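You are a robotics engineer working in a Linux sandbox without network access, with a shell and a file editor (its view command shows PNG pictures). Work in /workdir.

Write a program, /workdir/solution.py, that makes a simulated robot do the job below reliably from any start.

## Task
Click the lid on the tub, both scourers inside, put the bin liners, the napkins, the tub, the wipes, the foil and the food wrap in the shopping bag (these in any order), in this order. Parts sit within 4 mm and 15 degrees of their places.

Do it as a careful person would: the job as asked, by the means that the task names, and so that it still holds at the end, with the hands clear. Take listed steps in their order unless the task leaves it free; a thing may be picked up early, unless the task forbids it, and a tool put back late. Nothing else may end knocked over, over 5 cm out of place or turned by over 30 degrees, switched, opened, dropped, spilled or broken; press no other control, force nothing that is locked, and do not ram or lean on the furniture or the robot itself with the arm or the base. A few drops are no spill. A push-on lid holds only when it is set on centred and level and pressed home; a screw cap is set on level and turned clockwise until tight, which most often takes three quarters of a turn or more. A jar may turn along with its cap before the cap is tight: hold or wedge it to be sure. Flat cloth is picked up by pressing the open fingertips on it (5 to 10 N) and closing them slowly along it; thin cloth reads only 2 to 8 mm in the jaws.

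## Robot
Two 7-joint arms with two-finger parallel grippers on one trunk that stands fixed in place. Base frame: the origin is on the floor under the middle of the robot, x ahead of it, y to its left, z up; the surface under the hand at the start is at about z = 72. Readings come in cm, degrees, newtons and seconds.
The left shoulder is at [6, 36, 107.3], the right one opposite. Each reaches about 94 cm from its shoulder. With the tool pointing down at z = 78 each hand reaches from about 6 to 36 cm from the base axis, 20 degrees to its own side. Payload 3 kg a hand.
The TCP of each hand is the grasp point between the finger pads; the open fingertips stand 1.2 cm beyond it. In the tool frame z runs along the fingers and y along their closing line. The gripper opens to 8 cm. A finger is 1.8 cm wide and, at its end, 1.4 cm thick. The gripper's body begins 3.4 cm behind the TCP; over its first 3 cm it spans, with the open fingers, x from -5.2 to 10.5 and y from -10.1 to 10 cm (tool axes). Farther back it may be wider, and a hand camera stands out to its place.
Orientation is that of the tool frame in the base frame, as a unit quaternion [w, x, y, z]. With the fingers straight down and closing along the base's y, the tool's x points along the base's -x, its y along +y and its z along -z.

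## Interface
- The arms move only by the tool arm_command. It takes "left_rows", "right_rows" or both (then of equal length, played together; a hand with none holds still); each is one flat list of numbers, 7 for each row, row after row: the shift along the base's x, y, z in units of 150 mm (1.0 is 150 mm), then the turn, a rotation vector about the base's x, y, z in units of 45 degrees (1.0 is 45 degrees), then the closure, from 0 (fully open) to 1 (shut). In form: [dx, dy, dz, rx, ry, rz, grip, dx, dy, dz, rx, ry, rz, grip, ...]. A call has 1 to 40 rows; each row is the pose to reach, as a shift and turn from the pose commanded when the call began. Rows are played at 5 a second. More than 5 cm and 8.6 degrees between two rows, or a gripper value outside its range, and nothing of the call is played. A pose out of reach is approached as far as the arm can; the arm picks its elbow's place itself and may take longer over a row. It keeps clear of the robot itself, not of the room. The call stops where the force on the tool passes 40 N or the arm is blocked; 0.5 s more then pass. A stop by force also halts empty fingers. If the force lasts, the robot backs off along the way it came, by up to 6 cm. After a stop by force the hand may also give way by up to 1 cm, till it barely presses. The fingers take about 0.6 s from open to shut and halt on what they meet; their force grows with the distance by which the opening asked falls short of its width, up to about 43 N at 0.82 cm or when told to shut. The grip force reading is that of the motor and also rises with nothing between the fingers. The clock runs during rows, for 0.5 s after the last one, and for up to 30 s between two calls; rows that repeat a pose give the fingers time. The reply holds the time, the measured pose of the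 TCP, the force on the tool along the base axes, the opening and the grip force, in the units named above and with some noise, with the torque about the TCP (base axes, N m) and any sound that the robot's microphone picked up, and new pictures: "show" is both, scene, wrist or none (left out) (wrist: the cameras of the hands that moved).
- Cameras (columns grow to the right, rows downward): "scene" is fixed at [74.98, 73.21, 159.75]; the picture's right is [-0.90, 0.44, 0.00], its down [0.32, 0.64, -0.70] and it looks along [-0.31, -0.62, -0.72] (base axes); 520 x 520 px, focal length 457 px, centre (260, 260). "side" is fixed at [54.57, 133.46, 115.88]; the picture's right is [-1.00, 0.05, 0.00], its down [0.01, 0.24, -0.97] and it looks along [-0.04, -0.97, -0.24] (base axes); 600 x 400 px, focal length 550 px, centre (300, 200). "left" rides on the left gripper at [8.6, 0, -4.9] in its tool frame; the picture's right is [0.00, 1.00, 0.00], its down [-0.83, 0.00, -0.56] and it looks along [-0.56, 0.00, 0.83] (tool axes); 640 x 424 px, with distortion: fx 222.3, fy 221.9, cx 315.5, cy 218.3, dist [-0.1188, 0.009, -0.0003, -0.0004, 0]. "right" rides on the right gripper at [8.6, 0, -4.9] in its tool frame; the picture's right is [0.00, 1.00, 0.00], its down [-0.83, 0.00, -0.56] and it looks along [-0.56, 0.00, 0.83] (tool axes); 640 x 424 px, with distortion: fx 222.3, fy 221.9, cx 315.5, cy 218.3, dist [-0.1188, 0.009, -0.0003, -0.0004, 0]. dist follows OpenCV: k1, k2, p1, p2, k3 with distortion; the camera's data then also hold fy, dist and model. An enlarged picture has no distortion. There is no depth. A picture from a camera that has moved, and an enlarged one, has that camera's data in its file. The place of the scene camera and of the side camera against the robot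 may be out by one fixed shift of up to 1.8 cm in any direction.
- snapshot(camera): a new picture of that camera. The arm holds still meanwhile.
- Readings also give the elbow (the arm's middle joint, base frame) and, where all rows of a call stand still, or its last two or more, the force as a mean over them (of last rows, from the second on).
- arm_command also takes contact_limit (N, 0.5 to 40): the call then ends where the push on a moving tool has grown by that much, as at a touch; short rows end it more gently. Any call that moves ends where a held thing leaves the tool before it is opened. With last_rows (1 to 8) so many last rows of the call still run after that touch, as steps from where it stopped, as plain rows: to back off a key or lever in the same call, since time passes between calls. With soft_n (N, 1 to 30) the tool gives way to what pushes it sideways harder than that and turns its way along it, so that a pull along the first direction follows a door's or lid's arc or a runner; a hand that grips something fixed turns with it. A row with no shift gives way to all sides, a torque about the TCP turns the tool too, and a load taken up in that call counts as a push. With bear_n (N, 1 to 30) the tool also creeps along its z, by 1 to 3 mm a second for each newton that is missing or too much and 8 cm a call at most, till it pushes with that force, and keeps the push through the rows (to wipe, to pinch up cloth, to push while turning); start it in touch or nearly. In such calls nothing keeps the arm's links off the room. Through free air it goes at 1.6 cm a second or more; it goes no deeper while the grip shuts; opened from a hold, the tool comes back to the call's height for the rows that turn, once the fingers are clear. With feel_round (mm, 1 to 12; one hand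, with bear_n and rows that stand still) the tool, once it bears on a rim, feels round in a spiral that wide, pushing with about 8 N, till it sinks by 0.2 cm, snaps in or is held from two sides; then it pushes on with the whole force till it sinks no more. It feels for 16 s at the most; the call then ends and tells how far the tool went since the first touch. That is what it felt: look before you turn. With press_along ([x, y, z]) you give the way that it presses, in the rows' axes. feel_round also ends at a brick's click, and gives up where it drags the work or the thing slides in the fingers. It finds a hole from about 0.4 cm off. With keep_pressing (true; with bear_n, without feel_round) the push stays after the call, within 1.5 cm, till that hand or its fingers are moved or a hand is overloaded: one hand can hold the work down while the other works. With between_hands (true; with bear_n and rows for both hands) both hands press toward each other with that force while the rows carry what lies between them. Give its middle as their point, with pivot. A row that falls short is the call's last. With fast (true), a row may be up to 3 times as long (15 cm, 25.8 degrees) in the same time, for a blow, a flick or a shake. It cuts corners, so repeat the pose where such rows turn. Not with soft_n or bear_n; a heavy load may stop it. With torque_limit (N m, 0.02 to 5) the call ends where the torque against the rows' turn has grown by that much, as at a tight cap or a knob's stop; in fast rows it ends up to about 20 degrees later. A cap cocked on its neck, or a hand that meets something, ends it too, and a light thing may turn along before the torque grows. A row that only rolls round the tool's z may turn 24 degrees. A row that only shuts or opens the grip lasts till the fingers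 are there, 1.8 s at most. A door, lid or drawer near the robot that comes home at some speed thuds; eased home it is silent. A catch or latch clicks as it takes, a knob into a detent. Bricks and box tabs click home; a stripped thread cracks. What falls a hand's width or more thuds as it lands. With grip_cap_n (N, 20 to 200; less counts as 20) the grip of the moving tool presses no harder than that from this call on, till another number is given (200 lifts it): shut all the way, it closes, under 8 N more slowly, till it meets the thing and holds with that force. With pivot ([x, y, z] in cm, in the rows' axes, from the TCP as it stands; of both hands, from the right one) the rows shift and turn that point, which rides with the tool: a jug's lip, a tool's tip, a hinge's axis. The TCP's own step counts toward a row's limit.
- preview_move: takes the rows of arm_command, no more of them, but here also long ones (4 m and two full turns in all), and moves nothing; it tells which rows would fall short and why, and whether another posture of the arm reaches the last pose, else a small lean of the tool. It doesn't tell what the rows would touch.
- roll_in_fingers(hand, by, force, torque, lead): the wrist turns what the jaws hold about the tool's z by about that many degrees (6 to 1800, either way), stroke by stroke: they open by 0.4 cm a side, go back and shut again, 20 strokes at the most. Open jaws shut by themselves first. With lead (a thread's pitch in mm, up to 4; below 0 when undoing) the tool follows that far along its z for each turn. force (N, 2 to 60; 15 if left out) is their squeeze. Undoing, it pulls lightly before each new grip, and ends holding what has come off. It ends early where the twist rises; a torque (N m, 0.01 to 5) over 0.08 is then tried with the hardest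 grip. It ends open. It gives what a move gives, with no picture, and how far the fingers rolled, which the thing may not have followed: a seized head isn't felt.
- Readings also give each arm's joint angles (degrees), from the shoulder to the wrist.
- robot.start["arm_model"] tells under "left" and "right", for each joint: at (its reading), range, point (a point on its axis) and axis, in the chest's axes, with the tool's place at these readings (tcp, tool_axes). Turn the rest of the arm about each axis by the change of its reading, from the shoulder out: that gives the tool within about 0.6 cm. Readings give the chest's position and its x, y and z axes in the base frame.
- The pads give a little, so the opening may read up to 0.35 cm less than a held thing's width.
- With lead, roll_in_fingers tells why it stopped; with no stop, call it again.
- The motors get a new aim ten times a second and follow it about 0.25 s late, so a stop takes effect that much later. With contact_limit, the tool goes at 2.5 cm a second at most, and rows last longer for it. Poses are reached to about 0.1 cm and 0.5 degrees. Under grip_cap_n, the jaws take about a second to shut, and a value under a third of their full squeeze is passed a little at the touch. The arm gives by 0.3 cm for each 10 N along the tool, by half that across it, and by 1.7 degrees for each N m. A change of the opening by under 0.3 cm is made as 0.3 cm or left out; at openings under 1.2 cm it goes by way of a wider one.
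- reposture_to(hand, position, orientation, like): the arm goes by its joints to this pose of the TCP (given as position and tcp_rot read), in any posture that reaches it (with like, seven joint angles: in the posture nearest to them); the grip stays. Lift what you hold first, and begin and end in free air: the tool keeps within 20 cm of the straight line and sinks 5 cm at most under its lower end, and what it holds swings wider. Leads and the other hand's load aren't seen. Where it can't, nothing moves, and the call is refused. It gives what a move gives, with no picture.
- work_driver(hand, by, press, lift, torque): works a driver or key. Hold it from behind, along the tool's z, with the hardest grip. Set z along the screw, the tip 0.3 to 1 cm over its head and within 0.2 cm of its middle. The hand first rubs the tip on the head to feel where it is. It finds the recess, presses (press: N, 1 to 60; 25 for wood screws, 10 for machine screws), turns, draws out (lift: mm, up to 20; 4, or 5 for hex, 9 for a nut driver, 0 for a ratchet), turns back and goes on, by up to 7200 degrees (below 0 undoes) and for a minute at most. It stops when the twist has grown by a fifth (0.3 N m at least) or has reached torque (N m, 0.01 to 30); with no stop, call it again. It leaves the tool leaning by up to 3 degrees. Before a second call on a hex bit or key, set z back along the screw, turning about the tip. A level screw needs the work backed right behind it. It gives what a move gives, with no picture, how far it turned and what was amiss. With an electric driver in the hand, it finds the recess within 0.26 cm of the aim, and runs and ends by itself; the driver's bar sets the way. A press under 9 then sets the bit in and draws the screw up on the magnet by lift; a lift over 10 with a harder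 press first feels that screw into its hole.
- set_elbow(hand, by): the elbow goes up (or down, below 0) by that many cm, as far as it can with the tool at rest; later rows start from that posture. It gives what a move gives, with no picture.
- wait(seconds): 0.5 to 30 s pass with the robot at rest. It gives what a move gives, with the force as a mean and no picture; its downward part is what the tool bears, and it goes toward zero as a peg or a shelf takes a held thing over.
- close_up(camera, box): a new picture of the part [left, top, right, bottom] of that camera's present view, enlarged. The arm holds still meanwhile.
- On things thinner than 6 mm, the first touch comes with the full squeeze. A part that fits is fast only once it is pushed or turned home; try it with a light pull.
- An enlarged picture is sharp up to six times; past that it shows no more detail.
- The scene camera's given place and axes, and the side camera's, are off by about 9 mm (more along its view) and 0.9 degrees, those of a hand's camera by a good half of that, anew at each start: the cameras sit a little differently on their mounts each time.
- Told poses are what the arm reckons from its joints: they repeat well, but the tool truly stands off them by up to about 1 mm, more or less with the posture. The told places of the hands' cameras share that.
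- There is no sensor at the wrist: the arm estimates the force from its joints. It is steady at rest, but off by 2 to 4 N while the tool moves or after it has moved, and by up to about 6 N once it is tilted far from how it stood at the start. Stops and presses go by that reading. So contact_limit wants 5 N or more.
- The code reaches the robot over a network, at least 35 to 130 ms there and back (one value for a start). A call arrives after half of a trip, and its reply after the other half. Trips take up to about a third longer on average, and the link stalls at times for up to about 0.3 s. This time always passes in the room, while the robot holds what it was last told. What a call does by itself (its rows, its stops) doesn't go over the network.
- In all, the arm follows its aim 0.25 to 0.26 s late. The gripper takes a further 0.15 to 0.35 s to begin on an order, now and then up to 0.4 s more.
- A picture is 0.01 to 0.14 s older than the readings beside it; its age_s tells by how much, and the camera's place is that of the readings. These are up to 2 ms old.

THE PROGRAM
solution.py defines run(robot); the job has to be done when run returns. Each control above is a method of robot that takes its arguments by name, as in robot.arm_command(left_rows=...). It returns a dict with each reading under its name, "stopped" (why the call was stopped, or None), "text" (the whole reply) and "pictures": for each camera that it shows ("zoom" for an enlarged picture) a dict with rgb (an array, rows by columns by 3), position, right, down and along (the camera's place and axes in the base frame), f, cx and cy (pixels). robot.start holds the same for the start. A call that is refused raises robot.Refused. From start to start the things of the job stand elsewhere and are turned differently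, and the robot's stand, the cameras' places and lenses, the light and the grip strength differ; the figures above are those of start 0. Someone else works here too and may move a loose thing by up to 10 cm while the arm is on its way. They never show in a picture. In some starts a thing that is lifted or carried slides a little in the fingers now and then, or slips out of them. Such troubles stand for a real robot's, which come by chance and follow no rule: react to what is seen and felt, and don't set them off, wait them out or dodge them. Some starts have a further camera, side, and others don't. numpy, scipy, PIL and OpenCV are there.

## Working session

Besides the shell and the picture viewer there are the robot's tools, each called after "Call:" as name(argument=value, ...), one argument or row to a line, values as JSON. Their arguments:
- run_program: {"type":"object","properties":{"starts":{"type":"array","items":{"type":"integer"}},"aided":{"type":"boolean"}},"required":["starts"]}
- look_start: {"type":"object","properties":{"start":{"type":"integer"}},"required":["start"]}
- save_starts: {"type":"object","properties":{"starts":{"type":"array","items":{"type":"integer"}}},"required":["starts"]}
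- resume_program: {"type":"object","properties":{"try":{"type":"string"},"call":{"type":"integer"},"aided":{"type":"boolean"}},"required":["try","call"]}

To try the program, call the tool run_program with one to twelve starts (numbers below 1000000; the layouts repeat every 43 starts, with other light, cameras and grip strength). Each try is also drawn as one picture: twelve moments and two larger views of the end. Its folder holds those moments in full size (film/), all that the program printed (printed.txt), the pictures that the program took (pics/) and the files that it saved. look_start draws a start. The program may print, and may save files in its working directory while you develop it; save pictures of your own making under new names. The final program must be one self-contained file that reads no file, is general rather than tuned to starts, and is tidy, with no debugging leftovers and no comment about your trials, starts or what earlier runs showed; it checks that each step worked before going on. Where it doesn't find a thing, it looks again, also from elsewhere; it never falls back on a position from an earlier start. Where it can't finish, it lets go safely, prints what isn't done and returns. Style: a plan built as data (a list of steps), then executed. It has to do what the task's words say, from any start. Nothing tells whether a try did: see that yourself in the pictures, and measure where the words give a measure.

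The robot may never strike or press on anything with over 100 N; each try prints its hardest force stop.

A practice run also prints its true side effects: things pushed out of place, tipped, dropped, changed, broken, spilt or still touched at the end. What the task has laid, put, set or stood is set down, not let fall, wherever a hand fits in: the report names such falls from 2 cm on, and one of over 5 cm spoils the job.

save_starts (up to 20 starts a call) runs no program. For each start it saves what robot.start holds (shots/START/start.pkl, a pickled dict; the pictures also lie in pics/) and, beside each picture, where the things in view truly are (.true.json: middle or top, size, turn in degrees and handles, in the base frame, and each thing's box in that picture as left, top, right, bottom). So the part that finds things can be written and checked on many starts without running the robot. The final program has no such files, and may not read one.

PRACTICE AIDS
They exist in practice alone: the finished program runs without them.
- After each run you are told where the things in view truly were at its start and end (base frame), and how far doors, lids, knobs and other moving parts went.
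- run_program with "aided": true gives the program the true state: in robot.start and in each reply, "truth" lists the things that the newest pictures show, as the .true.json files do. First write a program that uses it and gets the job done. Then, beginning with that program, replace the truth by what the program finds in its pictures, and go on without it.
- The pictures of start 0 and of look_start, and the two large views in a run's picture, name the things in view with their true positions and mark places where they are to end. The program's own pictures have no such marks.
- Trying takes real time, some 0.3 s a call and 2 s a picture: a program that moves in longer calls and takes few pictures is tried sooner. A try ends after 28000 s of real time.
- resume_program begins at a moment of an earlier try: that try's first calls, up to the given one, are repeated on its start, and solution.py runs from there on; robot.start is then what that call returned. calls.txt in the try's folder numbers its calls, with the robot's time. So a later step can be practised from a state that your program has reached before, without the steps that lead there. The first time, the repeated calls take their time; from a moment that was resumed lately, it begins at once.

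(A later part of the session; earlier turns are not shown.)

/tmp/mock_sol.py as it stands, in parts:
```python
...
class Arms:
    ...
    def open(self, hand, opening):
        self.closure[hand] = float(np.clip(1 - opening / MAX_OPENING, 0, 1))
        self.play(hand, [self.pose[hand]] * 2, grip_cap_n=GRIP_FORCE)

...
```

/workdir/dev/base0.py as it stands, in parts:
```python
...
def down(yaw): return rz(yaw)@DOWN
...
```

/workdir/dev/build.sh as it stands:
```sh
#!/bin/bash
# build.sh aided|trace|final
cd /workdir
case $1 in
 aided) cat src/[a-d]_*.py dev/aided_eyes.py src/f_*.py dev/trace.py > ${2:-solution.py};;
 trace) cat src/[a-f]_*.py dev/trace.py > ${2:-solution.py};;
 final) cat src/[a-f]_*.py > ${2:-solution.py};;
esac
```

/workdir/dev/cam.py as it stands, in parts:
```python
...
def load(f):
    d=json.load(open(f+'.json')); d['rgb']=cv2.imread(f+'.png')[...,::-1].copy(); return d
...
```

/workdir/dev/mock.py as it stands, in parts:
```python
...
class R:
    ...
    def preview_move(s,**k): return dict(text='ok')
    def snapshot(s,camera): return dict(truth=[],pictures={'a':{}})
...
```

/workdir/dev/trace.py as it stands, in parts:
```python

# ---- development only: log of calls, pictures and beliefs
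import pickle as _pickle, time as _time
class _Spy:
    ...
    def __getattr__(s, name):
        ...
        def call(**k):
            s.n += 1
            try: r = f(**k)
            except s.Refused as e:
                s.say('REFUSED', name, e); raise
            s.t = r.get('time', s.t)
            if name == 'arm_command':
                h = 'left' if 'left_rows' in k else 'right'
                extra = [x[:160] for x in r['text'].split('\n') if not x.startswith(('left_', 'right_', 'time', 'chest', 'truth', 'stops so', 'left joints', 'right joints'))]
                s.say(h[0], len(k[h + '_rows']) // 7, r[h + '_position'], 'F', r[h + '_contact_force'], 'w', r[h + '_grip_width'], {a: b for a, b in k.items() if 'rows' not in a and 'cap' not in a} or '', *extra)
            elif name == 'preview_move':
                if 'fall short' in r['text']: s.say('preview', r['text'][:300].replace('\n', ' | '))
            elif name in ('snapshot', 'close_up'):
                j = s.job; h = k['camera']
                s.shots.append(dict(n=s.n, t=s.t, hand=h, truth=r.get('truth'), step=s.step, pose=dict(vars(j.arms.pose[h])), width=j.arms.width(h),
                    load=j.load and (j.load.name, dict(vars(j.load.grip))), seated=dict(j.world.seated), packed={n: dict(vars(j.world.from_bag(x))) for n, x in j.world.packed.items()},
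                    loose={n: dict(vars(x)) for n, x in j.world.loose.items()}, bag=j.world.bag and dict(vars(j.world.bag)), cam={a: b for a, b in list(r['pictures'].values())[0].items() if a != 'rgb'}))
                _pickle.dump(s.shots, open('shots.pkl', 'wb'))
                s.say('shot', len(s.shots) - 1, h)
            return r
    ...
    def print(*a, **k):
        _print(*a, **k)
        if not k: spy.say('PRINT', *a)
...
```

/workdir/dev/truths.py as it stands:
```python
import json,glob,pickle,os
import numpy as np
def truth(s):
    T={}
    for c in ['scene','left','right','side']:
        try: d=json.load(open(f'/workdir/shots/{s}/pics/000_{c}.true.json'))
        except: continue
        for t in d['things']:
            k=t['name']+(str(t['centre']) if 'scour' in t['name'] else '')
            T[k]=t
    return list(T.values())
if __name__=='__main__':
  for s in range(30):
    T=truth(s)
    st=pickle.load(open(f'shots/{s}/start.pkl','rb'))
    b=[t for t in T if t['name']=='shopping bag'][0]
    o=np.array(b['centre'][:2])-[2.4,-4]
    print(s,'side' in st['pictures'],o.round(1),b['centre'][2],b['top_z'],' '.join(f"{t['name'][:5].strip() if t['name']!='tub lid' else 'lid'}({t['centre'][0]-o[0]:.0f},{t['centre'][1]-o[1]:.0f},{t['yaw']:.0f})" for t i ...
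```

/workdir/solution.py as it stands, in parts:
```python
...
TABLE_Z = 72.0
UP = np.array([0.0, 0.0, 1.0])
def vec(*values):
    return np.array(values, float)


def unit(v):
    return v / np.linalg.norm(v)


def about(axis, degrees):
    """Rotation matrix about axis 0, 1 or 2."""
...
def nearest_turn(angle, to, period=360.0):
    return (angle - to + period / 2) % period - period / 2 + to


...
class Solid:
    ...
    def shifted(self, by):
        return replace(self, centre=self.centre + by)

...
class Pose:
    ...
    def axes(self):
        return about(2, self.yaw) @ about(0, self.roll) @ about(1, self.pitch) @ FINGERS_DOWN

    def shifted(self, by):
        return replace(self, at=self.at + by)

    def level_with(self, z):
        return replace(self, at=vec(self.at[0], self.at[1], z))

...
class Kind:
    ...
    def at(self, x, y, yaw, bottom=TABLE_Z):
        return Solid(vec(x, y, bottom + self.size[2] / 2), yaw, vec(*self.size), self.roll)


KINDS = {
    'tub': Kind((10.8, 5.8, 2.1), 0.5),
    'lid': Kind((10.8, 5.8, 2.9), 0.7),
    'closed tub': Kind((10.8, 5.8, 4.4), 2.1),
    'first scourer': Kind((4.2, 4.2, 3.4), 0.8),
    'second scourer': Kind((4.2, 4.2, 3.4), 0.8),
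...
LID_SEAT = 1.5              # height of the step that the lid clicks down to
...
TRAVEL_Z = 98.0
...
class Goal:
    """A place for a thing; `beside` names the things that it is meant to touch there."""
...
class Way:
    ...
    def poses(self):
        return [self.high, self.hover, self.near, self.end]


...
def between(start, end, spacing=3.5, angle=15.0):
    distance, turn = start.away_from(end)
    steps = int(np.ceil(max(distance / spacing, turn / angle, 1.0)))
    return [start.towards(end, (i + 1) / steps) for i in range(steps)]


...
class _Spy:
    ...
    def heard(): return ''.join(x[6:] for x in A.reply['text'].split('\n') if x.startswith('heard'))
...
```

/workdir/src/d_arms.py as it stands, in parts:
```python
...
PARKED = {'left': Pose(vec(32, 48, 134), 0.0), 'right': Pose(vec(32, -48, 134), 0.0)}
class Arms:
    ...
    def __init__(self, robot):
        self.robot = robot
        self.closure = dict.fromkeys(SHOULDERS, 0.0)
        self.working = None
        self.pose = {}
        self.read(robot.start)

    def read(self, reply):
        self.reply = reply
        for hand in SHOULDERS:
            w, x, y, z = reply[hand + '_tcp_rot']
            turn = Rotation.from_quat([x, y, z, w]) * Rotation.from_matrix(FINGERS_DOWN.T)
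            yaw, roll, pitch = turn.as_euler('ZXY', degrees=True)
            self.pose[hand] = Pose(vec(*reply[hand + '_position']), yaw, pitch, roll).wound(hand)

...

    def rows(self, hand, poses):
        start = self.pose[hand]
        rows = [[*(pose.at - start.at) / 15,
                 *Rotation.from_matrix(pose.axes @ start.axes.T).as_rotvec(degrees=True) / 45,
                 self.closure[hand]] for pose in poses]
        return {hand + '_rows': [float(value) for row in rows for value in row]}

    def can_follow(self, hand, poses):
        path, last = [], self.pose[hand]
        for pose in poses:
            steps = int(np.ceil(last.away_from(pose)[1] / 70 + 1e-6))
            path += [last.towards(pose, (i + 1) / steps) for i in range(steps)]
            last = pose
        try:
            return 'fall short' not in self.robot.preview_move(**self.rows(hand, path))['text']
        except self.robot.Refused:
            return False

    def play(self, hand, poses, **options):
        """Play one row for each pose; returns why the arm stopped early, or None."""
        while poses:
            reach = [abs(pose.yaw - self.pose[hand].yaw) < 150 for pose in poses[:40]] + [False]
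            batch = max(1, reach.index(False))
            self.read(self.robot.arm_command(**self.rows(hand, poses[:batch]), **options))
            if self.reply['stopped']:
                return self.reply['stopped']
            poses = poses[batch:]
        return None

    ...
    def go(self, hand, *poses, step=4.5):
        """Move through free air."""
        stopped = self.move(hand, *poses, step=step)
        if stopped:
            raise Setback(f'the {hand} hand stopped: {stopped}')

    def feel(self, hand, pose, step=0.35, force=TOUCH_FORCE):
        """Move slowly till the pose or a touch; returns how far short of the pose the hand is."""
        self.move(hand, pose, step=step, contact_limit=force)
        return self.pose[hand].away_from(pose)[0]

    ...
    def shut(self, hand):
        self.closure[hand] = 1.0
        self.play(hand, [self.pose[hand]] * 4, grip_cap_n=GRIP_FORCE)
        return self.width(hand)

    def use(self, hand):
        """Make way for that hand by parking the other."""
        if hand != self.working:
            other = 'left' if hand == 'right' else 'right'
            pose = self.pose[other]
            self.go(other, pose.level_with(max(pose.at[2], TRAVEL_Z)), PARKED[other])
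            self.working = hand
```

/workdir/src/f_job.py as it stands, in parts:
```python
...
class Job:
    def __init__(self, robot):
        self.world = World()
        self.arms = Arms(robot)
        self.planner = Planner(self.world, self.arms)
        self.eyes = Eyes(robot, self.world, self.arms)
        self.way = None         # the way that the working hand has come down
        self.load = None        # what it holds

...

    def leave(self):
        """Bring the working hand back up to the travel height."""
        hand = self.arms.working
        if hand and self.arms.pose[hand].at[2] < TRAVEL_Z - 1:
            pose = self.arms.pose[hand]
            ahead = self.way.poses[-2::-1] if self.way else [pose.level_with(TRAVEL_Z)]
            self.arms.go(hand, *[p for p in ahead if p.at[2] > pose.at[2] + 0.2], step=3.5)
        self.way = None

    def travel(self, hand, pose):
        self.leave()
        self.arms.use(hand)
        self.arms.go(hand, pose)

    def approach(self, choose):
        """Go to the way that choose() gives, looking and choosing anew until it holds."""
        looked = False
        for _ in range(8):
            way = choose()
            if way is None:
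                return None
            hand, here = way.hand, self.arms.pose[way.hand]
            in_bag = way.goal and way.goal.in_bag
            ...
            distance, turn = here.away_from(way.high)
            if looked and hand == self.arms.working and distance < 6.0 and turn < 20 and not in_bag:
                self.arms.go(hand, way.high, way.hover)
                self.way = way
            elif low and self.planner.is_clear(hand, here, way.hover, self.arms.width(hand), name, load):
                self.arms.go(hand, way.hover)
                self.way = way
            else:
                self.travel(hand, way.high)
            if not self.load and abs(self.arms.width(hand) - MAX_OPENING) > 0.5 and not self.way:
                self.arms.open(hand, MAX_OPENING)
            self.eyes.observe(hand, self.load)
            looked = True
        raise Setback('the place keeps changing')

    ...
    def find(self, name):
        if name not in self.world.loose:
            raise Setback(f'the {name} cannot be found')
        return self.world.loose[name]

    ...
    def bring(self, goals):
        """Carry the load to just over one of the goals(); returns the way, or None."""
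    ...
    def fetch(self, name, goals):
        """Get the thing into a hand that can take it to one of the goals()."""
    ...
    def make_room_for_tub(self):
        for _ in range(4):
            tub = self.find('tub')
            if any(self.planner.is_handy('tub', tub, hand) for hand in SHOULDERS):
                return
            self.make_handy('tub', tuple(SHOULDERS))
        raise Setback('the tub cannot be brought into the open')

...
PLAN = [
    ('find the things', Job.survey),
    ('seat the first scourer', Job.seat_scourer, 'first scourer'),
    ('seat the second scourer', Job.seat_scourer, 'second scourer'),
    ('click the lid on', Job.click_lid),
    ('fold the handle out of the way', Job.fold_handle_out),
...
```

```bash
cd /workdir && python3 -c "
import pickle,pprint
s=pickle.load(open('shots/0/start.pkl','rb'))
pprint.pprint(s['arm_model'],width=200,compact=True)
print(s['text'][:1500])
"; cat dev/feas.py | head -60
```

```text
{'left': {'at': [12.78, -19.37, 8.02, 125.13, 2.76, 74.12, 19.63],
          'axis': [[0.0, 0.0, -1.0], [0.2213, 0.9752, 0.0], [0.3235, -0.0734, -0.9434], [0.3475, 0.9365, 0.0463], [-0.9059, 0.3226, 0.2742], [0.3355, 0.9421, 0.0], [0.0005, -0.0002, 1.0]],
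          'point': [[6.0, 36.0, 0.0], [6.0, 36.0, 0.0], [-4.22, 38.32, 29.81], [3.04, 35.49, 32.52], [39.82, 21.97, 29.91], [39.82, 21.97, 29.91], [48.11, 19.02, 19.21]],
          'range': [[-164.0, 164.0], [-99.0, 99.0], [-164.0, 164.0], [6.0, 174.0], [-164.0, 164.0], [-33.0, 179.0], [-209.0, 119.0]],
          'slides': [False, False, False, False, False, False, False],
          'tcp': [48.1, 19.03, 9.21],
          'tool_axes': [[-1.0, -0.0006, 0.0005], [-0.0006, 1.0, 0.0002], [-0.0005, 0.0002, -1.0]]},
 'right': {'at': [16.21, -12.41, 7.68, 117.08, 1.7, 75.26, 23.23],
           'axis': [[0.0, 0.0, 1.0], [-0.2792, 0.9602, 0.0], [-0.2063, -0.06, 0.9767], [-0.4021, 0.9151, -0.0287], [0.8882, 0.3822, -0.2551], [-0.3953, 0.9185, 0.0], [-0.0006, -0.0003, -1.0]],
           'point': [[6.0, -36.0, 0.0], [6.0, -36.0, 0.0], [-0.52, -37.9, 30.86], [6.84, -34.61, 32.62], [42.78, -18.87, 30.8], [42.78, -18.87, 30.8], [50.86, -15.4, 20.09]],
           'range': [[-164.0, 164.0], [-99.0, 99.0], [-164.0, 164.0], [6.0, 174.0], [-164.0, 164.0], [-33.0, 179.0], [-209.0, 119.0]],
           'slides': [False, False, False, False, False, False, False],
           'tcp': [50.85, -15.4, 10.09],
           'tool_axes': [[-1.0, -0.0009, 0.0006], [-0.0009, 1.0, -0.0003], [-0.0006, -0.0003, -1.0]]}}
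time: 0.0
left_position: [48.1, 19.05, 116.5]
left_tcp_rot: [0.0, -0.001, 1.0, 0.0]
left_contact_force: [0.0, 0.0, 0.0]
left_torque: [0.0, 0.0, 0.0]
left_grip_width: 8.0
left_finger_force: 0.0
left_joint angles: [12.8, -19.4, 8.0, 125.1, 2.8, 74.1, 19.6]
left_elbow: [3.0, 35.49, 139.8]
right_position: [50.86, -15.37, 117.4]
right_tcp_rot: [0.0, -0.001, 1.0, 0.0]
right_contact_force: [0.0, 0.0, 0.0]
right_torque: [0.0, 0.0, 0.0]
right_grip_width: 8.0
right_finger_force: 0.1
right_joint angles: [16.2, -12.4, 7.7, 117.1, 1.7, 75.3, 23.2]
right_elbow: [6.9, -34.59, 139.9]
chest position: [-0.01, -0.0, 107.28]
chest axes: [[1.0, 0.0004, 0.0], [-0.0004, 1.0, 0.0], [0.0, 0.0, 1.0]]
import numpy as np, pickle
from truths import truth
from scipy.spatial.transform import Rotation as Rot
DOWN=np.diag([-1.,1,-1])
def rz(a): return Rot.from_euler('z',a,degrees=True).as_matrix()
def rv(v): return Rot.from_rotvec(np.array(v,float),degrees=True).as_matrix()
def grid(x,y,z,s=1.3):
    g=np.array(np.meshgrid(*[np.linspace(a,b,max(2,int(np.ceil((b-a)/s))+1)) for a,b in (x,y,z)])).reshape(3,-1).T
    on=np.zeros(len(g),bool)
    for i,(a,b) in enumerate((x,y,z)): on|=(g[:,i]==a)|(g[:,i]==b)
    return g[on]
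BODY=np.vstack([grid((-2,2),(-10.1,10.1),(-6,-3.4),2),grid((-2.8,2.8),(-10,10),(-11,-6),2.5),grid((-5.2,-3),(-1.8,1.8),(-9,-5),2),grid((7.3,10.5),(-1.3,1.3),(-8,-4.3),2),grid((-4,4),(-4,4),(-26,-11),3)])
FING=np.vstack([grid((-.9,.9),(4,5.4),(-.5,1.2)),grid((-1,1),(5,6.5),(-3.4,-.5))]); FING=np.vstack([FING,FING*[1,-1,1]])
def dist(P,box):
    c,yaw,h=box; q=np.abs((P-c)@rz(yaw))-h
    return (np.linalg.norm(np.maximum(q,0),axis=-1)+np.minimum(q.max(-1),0)).min()
def wrist(p,R,sh):
    f=p-21.04*R[:,2]-sh; e=f-R[:,2]*(f@R[:,2]); e/=np.linalg.norm(e); return np.linalg.norm(f-8.8*e)
SH={'L':np.array([6,36,107.3]),'R':np.array([6,-36,107.3])}
for s in range(30):
    T=truth(s); b=[t for t in T if t['name']=='shopping bag'][0]; bc=np.array([b['centre'][0]-.7,b['centre'][1],72])
    bag=[(bc+[0,0,9],0,np.array([11.5,16,9])),]; hd=[(bc+[18,0,16],0,np.array([6.5,7.2,2.5]))]
    wall=[(bc+[48.5,0,0],0,np.array([10,200,5])),(bc+[54,0,0],0,np.array([10,200,100]))]
    th=[]
    for t in T:
        if 'yaw' not in t: continue
        sz=np.array(t['size']); yaw=t['yaw']
        if t['name'] in('wipes','food wrap'): sz=sz[[1,0,2]]; yaw+=90
        if t['name']=='bin liners': sz=sz[[2,0,1]]; yaw+=LOFF if (LOFF:=90) else 0
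        th.append((t['name'],np.array(t['centre']),yaw,sz/2))
    out=[]
    for nm,c,yaw,h in th:
        best=None; others=[(c2,y2,h2) for n2,c2,y2,h2 in th if c2 is not c]
        for pitch,roll,skew in sorted([(p,r,k) for p in (0,-15,15,-30,30,-45,45) for r in (0,-12,12,-24,24) for k in (0,-12,12,-24,24)],key=lambda a:abs(a[0])+2*abs(a[1])+1.5*abs(a[2])):
          for fl in ((0,180) if nm!='steel scourer' else range(0,360,30)):
            for d in ([0] if nm=='steel scourer' else [0,-.5*h[0],.5*h[0]]):
                R=rz(yaw+fl+skew)@rv([roll,0,0])@rv([0,pitch,0])@DOWN
                p=c+rz(yaw)[:,0]*d; p[2]=max(73.7,72+2*h[2]-1.2)
                w=min((wrist(p,R,sh) for sh in SH.values() if wrist(p,R,sh)>18),default=99)
                if w>70: continue
                B=BODY@R.T+p; F=FING@R.T+p
                if B[:,2].min()<72.4 or dist(B,(c,yaw,h))<0.2: continue
                cb=min(dist(np.vstack([B+[0,0,k] for k in (0,6,12)]+[F]),o) for o in bag+wall)
                if cb<0.5: continue
                co=min(dist(np.vstack([B,F]),o) for o in others)
                if co<0.2: continue
                ch=dist(np.vstack([B+[0,0,k] for k in (0,4,8,12)]),hd[0])
                if best is None or ch>best[-1]: best=(pitch,roll,skew,round(float(d)),round(w),round(ch,1))
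          if best: break
        if best is None or any(best[:3]) or best[-1]<0: out.append(f'{nm}:{best}')
    print(s,out,'bag',[round(wrist(bc+[0,0,3],DOWN,sh)) for sh in SH.values()])
```

```bash
cd /workdir && for d in runs/010_*; do echo "== $d"; grep -B7 -A2 -E 'pop' $d/log.txt | cut -c1-220; done | head -90
```

```text
== runs/010_start0
== runs/010_start1
== runs/010_start10
== runs/010_start14
#423 t=450.4 shot 56 left
#424 t=450.4 transfer 1.7s closed tub left c0.1 [78.  14.5 74.3] y60 p0 r0 o8.0 1.2 step[0. 0.]
#425 t=453.3 l 1 [78.0, 14.53, 81.49] F [-0.5, 0.1, -0.5] w 7.99  left joints allow a turn about the tool's z of: [270.0, -60.0]
#426 t=454.3 l 2 [78.0, 14.53, 81.49] F [-0.4, 0.1, -0.5] w 7.99  left joints allow a turn about the tool's z of: [270.0, -60.0]
#427 t=455.5 l 3 [78.04, 14.56, 77.91] F [-0.6, 0.0, -0.1] w 7.99  left joints allow a turn about the tool's z of: [270.0, -60.0]
#428 t=458.5 l 12 [78.0, 14.55, 74.37] F [-1.4, -0.9, 0.6] w 7.99 {'contact_limit': 8} left joints allow a turn about the tool's z of: [270.0, -60.0]
#429 t=460.9 l 4 [77.99, 14.54, 74.36] F [-1.3, -1.0, 0.5] w 5.81  left joints allow a turn about the tool's z of: [270.0, -60.0]
#430 t=462.7 l 6 [77.93, 14.52, 81.54] F [-0.6, -1.4, -0.9] w 5.8  left joints allow a turn about the tool's z of: [270.0, -60.0] heard: pop
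#431 t=462.7 placement 0.0s closed tub left c3.4 [51.  -3.2 78.9] y45 p0 r0 o6.5 1.2 step[0.5 0. ]
#432 t=464.9 l 6 [78.01, 14.62, 97.96] F [-1.4, 0.9, -0.2] w 5.8  left joints allow a turn about the tool's z of: [280.0, -60.0]
== runs/010_start17
#231 t=349.3 shot 34 right
#232 t=349.3 transfer 0.0s closed tub right c0.0 [ 46.9 -14.4  74.3] y29 p0 r0 o8.0 0 step[0. 0.]
#233 t=350.4 r 1 [46.93, -14.44, 81.54] F [0.5, -0.7, 0.0] w 8.01  right joints allow a turn about the tool's z of: [160.0, -250.0]
#234 t=351.5 r 2 [46.93, -14.44, 81.54] F [0.6, -0.8, 0.2] w 8.01  right joints allow a turn about the tool's z of: [160.0, -250.0]
#235 t=352.7 r 3 [46.87, -14.35, 77.88] F [2.3, 2.0, -0.5] w 8.01  right joints allow a turn about the tool's z of: [170.0, -250.0]
#236 t=355.7 r 12 [46.92, -14.4, 74.25] F [2.2, 1.0, -0.7] w 8.01 {'contact_limit': 8} right joints allow a turn about the tool's z of: [170.0, -260.0]
#237 t=358.6 r 4 [46.92, -14.39, 74.25] F [2.4, 0.9, -0.8] w 5.81  right joints allow a turn about the tool's z of: [170.0, -260.0]
#238 t=360.4 r 6 [46.88, -14.45, 81.45] F [0.9, 0.6, 0.4] w 5.81  right joints allow a turn about the tool's z of: [160.0, -250.0] heard: pop
#239 t=360.4 placement 0.0s closed tub right c0.6 [ 38.7 -48.4  78.9] y157 p0 r0 o6.5 0 step[0.9 1.3]
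#240 t=362.3 r 6 [46.89, -14.4, 98.06] F [2.7, -0.4, 0.5] w 5.81  right joints allow a turn about the tool's z of: [120.0, -210.0]
== runs/010_start27
#213 t=298.2 preview left hand would fall short: row 2, 3, 4, 5, 6, 7, 8, 9, 10, 11 (row 2: the arm would meet the other arm; short by 11.6 cm and 21.0 degrees; another posture of the arm reaches the last pose)
#214 t=298.2 transfer 1.1s closed tub right c2.0 [52.9 -1.9 74.3] y60 p0 r0 o8.0 1.2 step[0. 0.]
#215 t=300.7 r 1 [52.86, -1.85, 81.48] F [-1.7, 0.4, -0.5] w 8.0  right joints allow a turn about the tool's z of: [180.0, -220.0]
#216 t=301.7 r 2 [52.86, -1.85, 81.49] F [-1.6, 0.4, -0.5] w 8.0  right joints allow a turn about the tool's z of: [180.0, -220.0]
#217 t=303.0 r 3 [52.93, -1.85, 77.87] F [-0.8, 1.4, 0.6] w 8.0  right joints allow a turn about the tool's z of: [180.0, -220.0]
#218 t=306.0 r 12 [52.91, -1.88, 74.32] F [-1.4, 1.4, -0.8] w 8.0 {'contact_limit': 8} right joints allow a turn about the tool's z of: [180.0, -220.0]
#219 t=308.3 r 4 [52.91, -1.88, 74.33] F [-1.4, 1.6, -1.1] w 5.79  right joints allow a turn about the tool's z of: [180.0, -220.0]
#220 t=310.1 r 6 [52.85, -1.9, 81.49] F [-1.5, 1.4, -1.2] w 5.79  right joints allow a turn about the tool's z of: [180.0, -220.0] heard: pop
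#221 t=310.1 placement 0.0s closed tub right c1.2 [ 42.6 -33.1  78.9] y164 p0 r0 o6.5 1.2 step[0.9 1.3]
#222 t=312.1 r 6 [52.97, -1.81, 98.08] F [-0.2, 1.2, -1.8] w 5.79  right joints allow a turn about the tool's z of: [130.0, -220.0]
== runs/010_start3
#288 t=353.7 preview left hand would fall short: row 1, 2, 3, 4, 5, 6, 7, 8, 9, 10, 11 (row 1: the arm would meet the other arm; short by 11.0 cm and 10.0 degrees; no clear posture reaches the last pose from here; it doe
#289 t=353.7 transfer 1.2s closed tub right c0.8 [53.5 21.7 74.3] y137 p0 r0 o8.0 1.2 step[0. 0.]
#290 t=355.9 r 1 [53.56, 21.75, 81.51] F [-0.9, 0.8, -1.2] w 8.0  right joints allow a turn about the tool's z of: [220.0, -140.0]
#291 t=356.9 r 2 [53.56, 21.75, 81.53] F [-0.8, 0.8, -1.2] w 8.0  right joints allow a turn about the tool's z of: [220.0, -140.0]
#292 t=358.1 r 3 [53.48, 21.7, 77.87] F [-1.6, 1.2, 0.1] w 8.0  right joints allow a turn about the tool's z of: [220.0, -140.0]
#293 t=361.1 r 12 [53.55, 21.76, 74.35] F [-1.3, 1.2, -0.5] w 8.0 {'contact_limit': 8} right joints allow a turn about the tool's z of: [220.0, -140.0]
#294 t=363.7 r 4 [53.54, 21.75, 74.35] F [-1.4, 1.1, -0.4] w 5.79  right joints allow a turn about the tool's z of: [220.0, -140.0]
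#295 t=365.5 r 6 [53.5, 21.71, 81.47] F [-1.3, 0.0, 0.2] w 5.79  right joints allow a turn about the tool's z of: [220.0, -140.0] heard: pop
#296 t=365.5 placement 0.0s closed tub right c1.1 [ 42.5 -13.1  78.9] y164 p0 r0 o6.5 1.2 step[0.9 1.3]
#297 t=367.4 r 6 [53.55, 21.75, 97.97] F [-1.2, 1.4, -1.0] w 5.79  right joints allow a turn about the tool's z of: [210.0, -140.0]
== runs/010_start8
```

```bash
cd /workdir && python3 -c "
import json,glob
t=json.load(open(glob.glob('shots/0/pics/*left.true.json')[0]))
for x in (t if isinstance(t,list) else t['things']): print(x)
"; cat runs/011_start1/printed.txt | cut -c1-400; sed -n 1,60p runs/010_start10/calls.txt | cut -c1-150 | head -30
```

```text
{'name': 'tub', 'centre': [80.4, 26.1, 73.0], 'size': [10.8, 5.8, 2.1], 'yaw': -14.0, 'tilt': 0, 'foot_top_z': [72.0, 74.1], 'box': [328, 222, 356, 256]}
{'name': 'steel scourer', 'centre': [61.0, 21.6, 73.7], 'size': [4.2, 4.2, 3.4], 'yaw': 110.0, 'tilt': 0, 'foot_top_z': [72.0, 75.4], 'box': [318, 169, 337, 188]}
{'name': 'steel scourer', 'centre': [43.3, 30.6, 73.7], 'size': [4.2, 4.2, 3.4], 'yaw': 65.0, 'tilt': 0, 'foot_top_z': [72.0, 75.4], 'box': [364, 85, 388, 108]}
{'name': 'tub lid', 'centre': [59.6, 31.8, 73.4], 'size': [10.8, 5.8, 2.9], 'yaw': -167.0, 'tilt': 0, 'foot_top_z': [72.0, 74.9], 'box': [356, 147, 386, 197]}
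{'name': 'bin liners', 'centre': [46.6, 45.4, 74.6], 'size': [5.2, 5.2, 8.5], 'yaw': 151.0, 'tilt': 90, 'foot_top_z': [72.0, 77.2], 'box': [420, 91, 471, 144]}
{'name': 'shopping bag', 'centre': [52.4, -4.0, 79.2], 'corners': [[40.7, 12.0, 72.0], [40.7, -20.0, 72.0], [76.0, -9.0, 87.2], [75.6, 1.2, 86.4]], 'top_z': 90.0, 'box': [67, 78, 289, 267]}
{'name': 'napkins', 'centre': [78.6, -22.7, 74.1], 'size': [11.0, 5.6, 4.2], 'yaw': -133.0, 'tilt': 0, 'foot_top_z': [72.0, 76.2], 'box': [152, 227, 196, 254]}
{'name': 'wipes', 'centre': [70.1, -43.5, 73.6], 'size': [5.9, 12.7, 3.3], 'yaw': -162.0, 'tilt': 0, 'foot_top_z': [72.0, 75.3], 'box': [88, 199, 120, 226]}
{'name': 'foil', 'centre': [40.5, -36.4, 74.1], 'size': [21.5, 4.2, 4.2], 'yaw': 93.0, 'tilt': 0, 'foot_top_z': [72.0, 76.2], 'box': [41, 84, 119, 131]}
{'name': 'food wrap', 'centre': [52.7, -37.4, 74.1], 'size': [4.2, 21.0, 4.2], 'yaw': 159.0, 'tilt': 0, 'foot_top_z': [72.0, 76.2], 'box': [55, 133, 96, 170]}
press 45 ff 29.3 w 5.8 [-1.0, 1.6, 9.7] 0.78:2 0.74:4 0.70:7 0.68:6 0.35:2 0.26:1 0.16:-0 0.13:4 0.12:12 0.02:10 snap
after [([35.7, 13.3, 73.0], 0), ([35.7, 13.3, 74.9], 0)]
z73.4 step0.3 w5.82 / F-1.8 [([35.7, 13.3, 74.9], 1), ([35.7, 13.3, 76.7], 1)]
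z73.4 step2 w5.8 / F-0.5 [([35.7, 13.4, 74.9], 0), ([35.7, 13.4, 76.7], 0)]
z75.2 step0.3 w5.8 / F-0.7 [([35.7, 13.5, 74.8], 0), ([35.7, 13.5, 76.7], 0)]
z75.2 step2 w5.8 / F0.2 [([35.6, 13.4, 74.8], 0), ([35.6, 13.4, 76.6], 0)]
z74.3 step0.3 w5.8 / F-2.4 [([35.6, 13.4, 74.8], 0), ([35.6, 13.4, 76.6], 0)]
z74.3 step2 w5.8 / F-0.8 [([35.6, 13.4, 74.8], 0), ([35.6, 13.4, 76.6], 0)]
end 97.3
1 0.1 s preview_move
2 3.4 s arm_command
3 5.2 s arm_command
4 5.2 s snapshot
5 5.3 s preview_move
6 9.1 s arm_command
7 9.1 s snapshot
8 9.9 s preview_move
9 13.8 s arm_command
10 13.8 s snapshot
11 14.2 s preview_move
12 16.0 s arm_command
13 16.1 s snapshot
14 16.4 s preview_move
15 17.1 s arm_command
16 18.1 s arm_command
17 19.2 s arm_command
18 22.1 s arm_command
19 23.9 s arm_command
20 25.7 s arm_command
21 25.7 s preview_move
22 27.1 s arm_command
23 27.1 s snapshot
24 27.2 s preview_move
25 28.0 s arm_command
26 29.7 s arm_command
27 31.6 s arm_command
28 33.0 s arm_command
29 34.3 s arm_command
30 35.5 s arm_command
```

```bash
cd /workdir && python3 - <<'E'
import re
p='src/d_arms.py'; s=open(p).read()
old=s[s.index("    def rows(self"):s.index("    def play(self")]
new='''    def rows(self, hand, poses):
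        start = self.pose[hand]
        rows, last = [], np.zeros(3)
        for pose in poses:
            turn = Rotation.from_matrix(pose.axes @ start.axes.T).as_rotvec(degrees=True)
            if np.linalg.norm(turn - last) > 180:
                turn -= 360 * unit(turn)
            rows += [*(pose.at - start.at) / 15, *turn / 45, self.closure[hand]]
            last = turn
        return {hand + '_rows': [float(value) for value in rows]}

    def can_follow(self, hand, poses):
        """Whether that arm can go through the poses; the other is parked if it is in the way."""
        path, last = [], self.pose[hand]
        for pose in poses:
            path += between(last, pose, np.inf, 70.0)
            last = pose
        try:
            verdict = self.robot.preview_move(**self.rows(hand, path))['text']
        except self.robot.Refused:
            return False
        if 'other arm' in verdict and hand != self.working:
            self.use(hand)
            return self.can_follow(hand, poses)
        return 'fall short' not in verdict

'''
s=s.replace(old,new)
old=s[s.index("    def use(self"):]
new='''    def leave(self):
        """Bring the working hand back up to the travel height, the way it came down."""
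        hand = self.working
        if hand and self.pose[hand].at[2] < TRAVEL_Z - 1:
            pose = self.pose[hand]
            ahead = self.way.poses[-2::-1] if self.way else [pose.level_with(TRAVEL_Z)]
            self.go(hand, *[p for p in ahead if p.at[2] > pose.at[2] + 0.2], step=3.5)
        self.way = None

    def use(self, hand):
        """Make way for that hand by parking the other."""
        if hand != self.working:
            self.leave()
            other = 'left' if hand == 'right' else 'right'
            self.go(other, PARKED[other])
            self.working = hand

    def travel(self, hand, pose):
        self.use(hand)
        self.leave()
        self.go(hand, pose)
'''
s=s.replace(old,new)
s=s.replace("        self.working = None\n","        self.working = None     # the hand in use\n        self.way = None         # the way that it has come down\n")
s=s.replace("        self.pose = {}\n","        self.pose = {}\n        self.heard = set()\n")
s=s.replace("        self.reply = reply\n","        self.reply = reply\n        self.heard |= {sound for sound in ('snap', 'pop')\n                       if any(sound in line for line in reply['text'].splitlines() if 'heard' in line)}\n")
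open(p,'w').write(s)
p='src/f_job.py'; s=open(p).read()
old=s[s.index("    def leave(self"):s.index("    def approach(")]
s=s.replace(old,'')
s=s.replace("        self.way = None         # the way that the working hand has come down\n","")
s=s.replace("self.leave()","self.arms.leave()").replace("self.travel(","self.arms.travel(").replace("self.way","self.arms.way")
open(p,'w').write(s)
p='dev/trace.py'; s=open(p).read()
s=s.replace("'left joints', 'right joints'))]","'left joints', 'right joints')) and 'joints allow' not in x]")
open(p,'w').write(s)
E
cat > dev/x2.py <<'E'

def x_lid(self):
    A=self.arms; rb=A.robot
    seed=int(rb.start['pictures']['left']['rgb'].sum())%1000; rng=np.random.default_rng(seed)
    def tr():
        r=rb.snapshot(camera=A.working); return {t['name']:t for t in r['truth']}
    def rel(T):
        t,l=T['tub'],T['tub lid']; d=(vec(*l['centre'])-t['centre'])@about(2,t['yaw'])
        return f"d{d.round(2)} y{nearest_turn(l.get('yaw',t['yaw'])-t['yaw'],0,180):.0f} t{l.get('tilt')}"
    def seat():
        tub=self.find('tub'); return [Goal(KINDS['lid'].at(*tub.centre[:2],tub.yaw,TABLE_Z+LID_SEAT),beside=('tub',))]
    self.make_room_for_tub(); self.fetch('lid',seat); way=self.bring(seat); h=way.hand
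    print('grip',way.grip)
    A.play(h,[A.pose[h]]*2,grip_cap_n=30)
    def aim(off,dy):
        A.go(h,A.pose[h].level_with(way.end.at[2]+1.3),step=.6)
        T=tr(); t,l=T['tub'],T['tub lid']
        d=(vec(*t['centre'])-l['centre'])*[1,1,0]+about(2,t['yaw'])@vec(*off,0)
        p=A.pose[h]; p=replace(p,at=p.at+d,yaw=p.yaw+nearest_turn(t['yaw']-l['yaw'],0,180)+dy)
        A.go(h,p,step=.6); return p.level_with(way.end.at[2]),T
    for off,dy in [((.25,0),0),((0,.25),0),((-.15,-.15),1.5),((0,0),-3),((-.3,.2),1)]:
        if 'snap' in A.heard: break
        end,T0=aim(off,dy); A.go(h,end.shifted(.85*UP),step=.4); t0=A.reply['time']
        A.play(h,[A.pose[h]]*3,bear_n=6,feel_round=5)
        say=[x for x in A.reply['text'].split('\n') if not x.startswith(('left','right','time','chest','truth','stops so'))]
        T=tr(); print(off,dy,f"z{A.pose[h].at[2]-end.at[2]:.2f} {A.reply['time']-t0:.0f}s",rel(T),'tub moved',(vec(*T['tub']['centre'])-T0['tub']['centre'])[:2].round(1),str(say)[:170])
    if 'snap' not in A.heard:
        end,T0=aim((0,0),0); A.go(h,end.shifted(.85*UP),step=.4)
        A.play(h,[A.pose[h]]*3,bear_n=28,feel_round=5); print('final',A.heard,rel(tr()),A.reply[h+'_contact_force'])
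    A.open(h,8); A.go(h,way.hover); T=tr(); self.load=None; A.heard.clear(); print('after',rel(T))
    tests=[(73.4,.5,3),(73.4,2,7),(74.3,.5,3),(74.3,.5,7),(74.3,2,7)] if seed%2 else [(74.3,.5,1.8),(74.3,.5,4),(74.3,.5,7),(74.3,2,7)]
    for z,step,up in tests:
        c=T['tub']['centre']; p=replace(way.end,at=vec(c[0],c[1],z),pitch=0)
        A.go(h,p.shifted(3.5*UP)); A.go(h,p,step=1); w=A.shut(h)
        A.go(h,p.shifted(up*UP),step=step); T=tr(); print(z,step,up,A.heard,T['tub']['centre'][2],rel(T))
        A.go(h,p.shifted(.7*UP),step=1); A.feel(h,p.shifted(.05*UP)); A.open(h,8)
        if A.heard: break
PLAN[3:]=[('x',x_lid)]
TRIES=1
E
dev/build.sh aided && cat dev/x2.py >> solution.py && python3 -m py_compile solution.py && OMP_NUM_THREADS=1 python3 dev/mock.py 0 | tail -3
```

```text
pinch 4.1000000000000005
end 298.8
cpu 15.2
```

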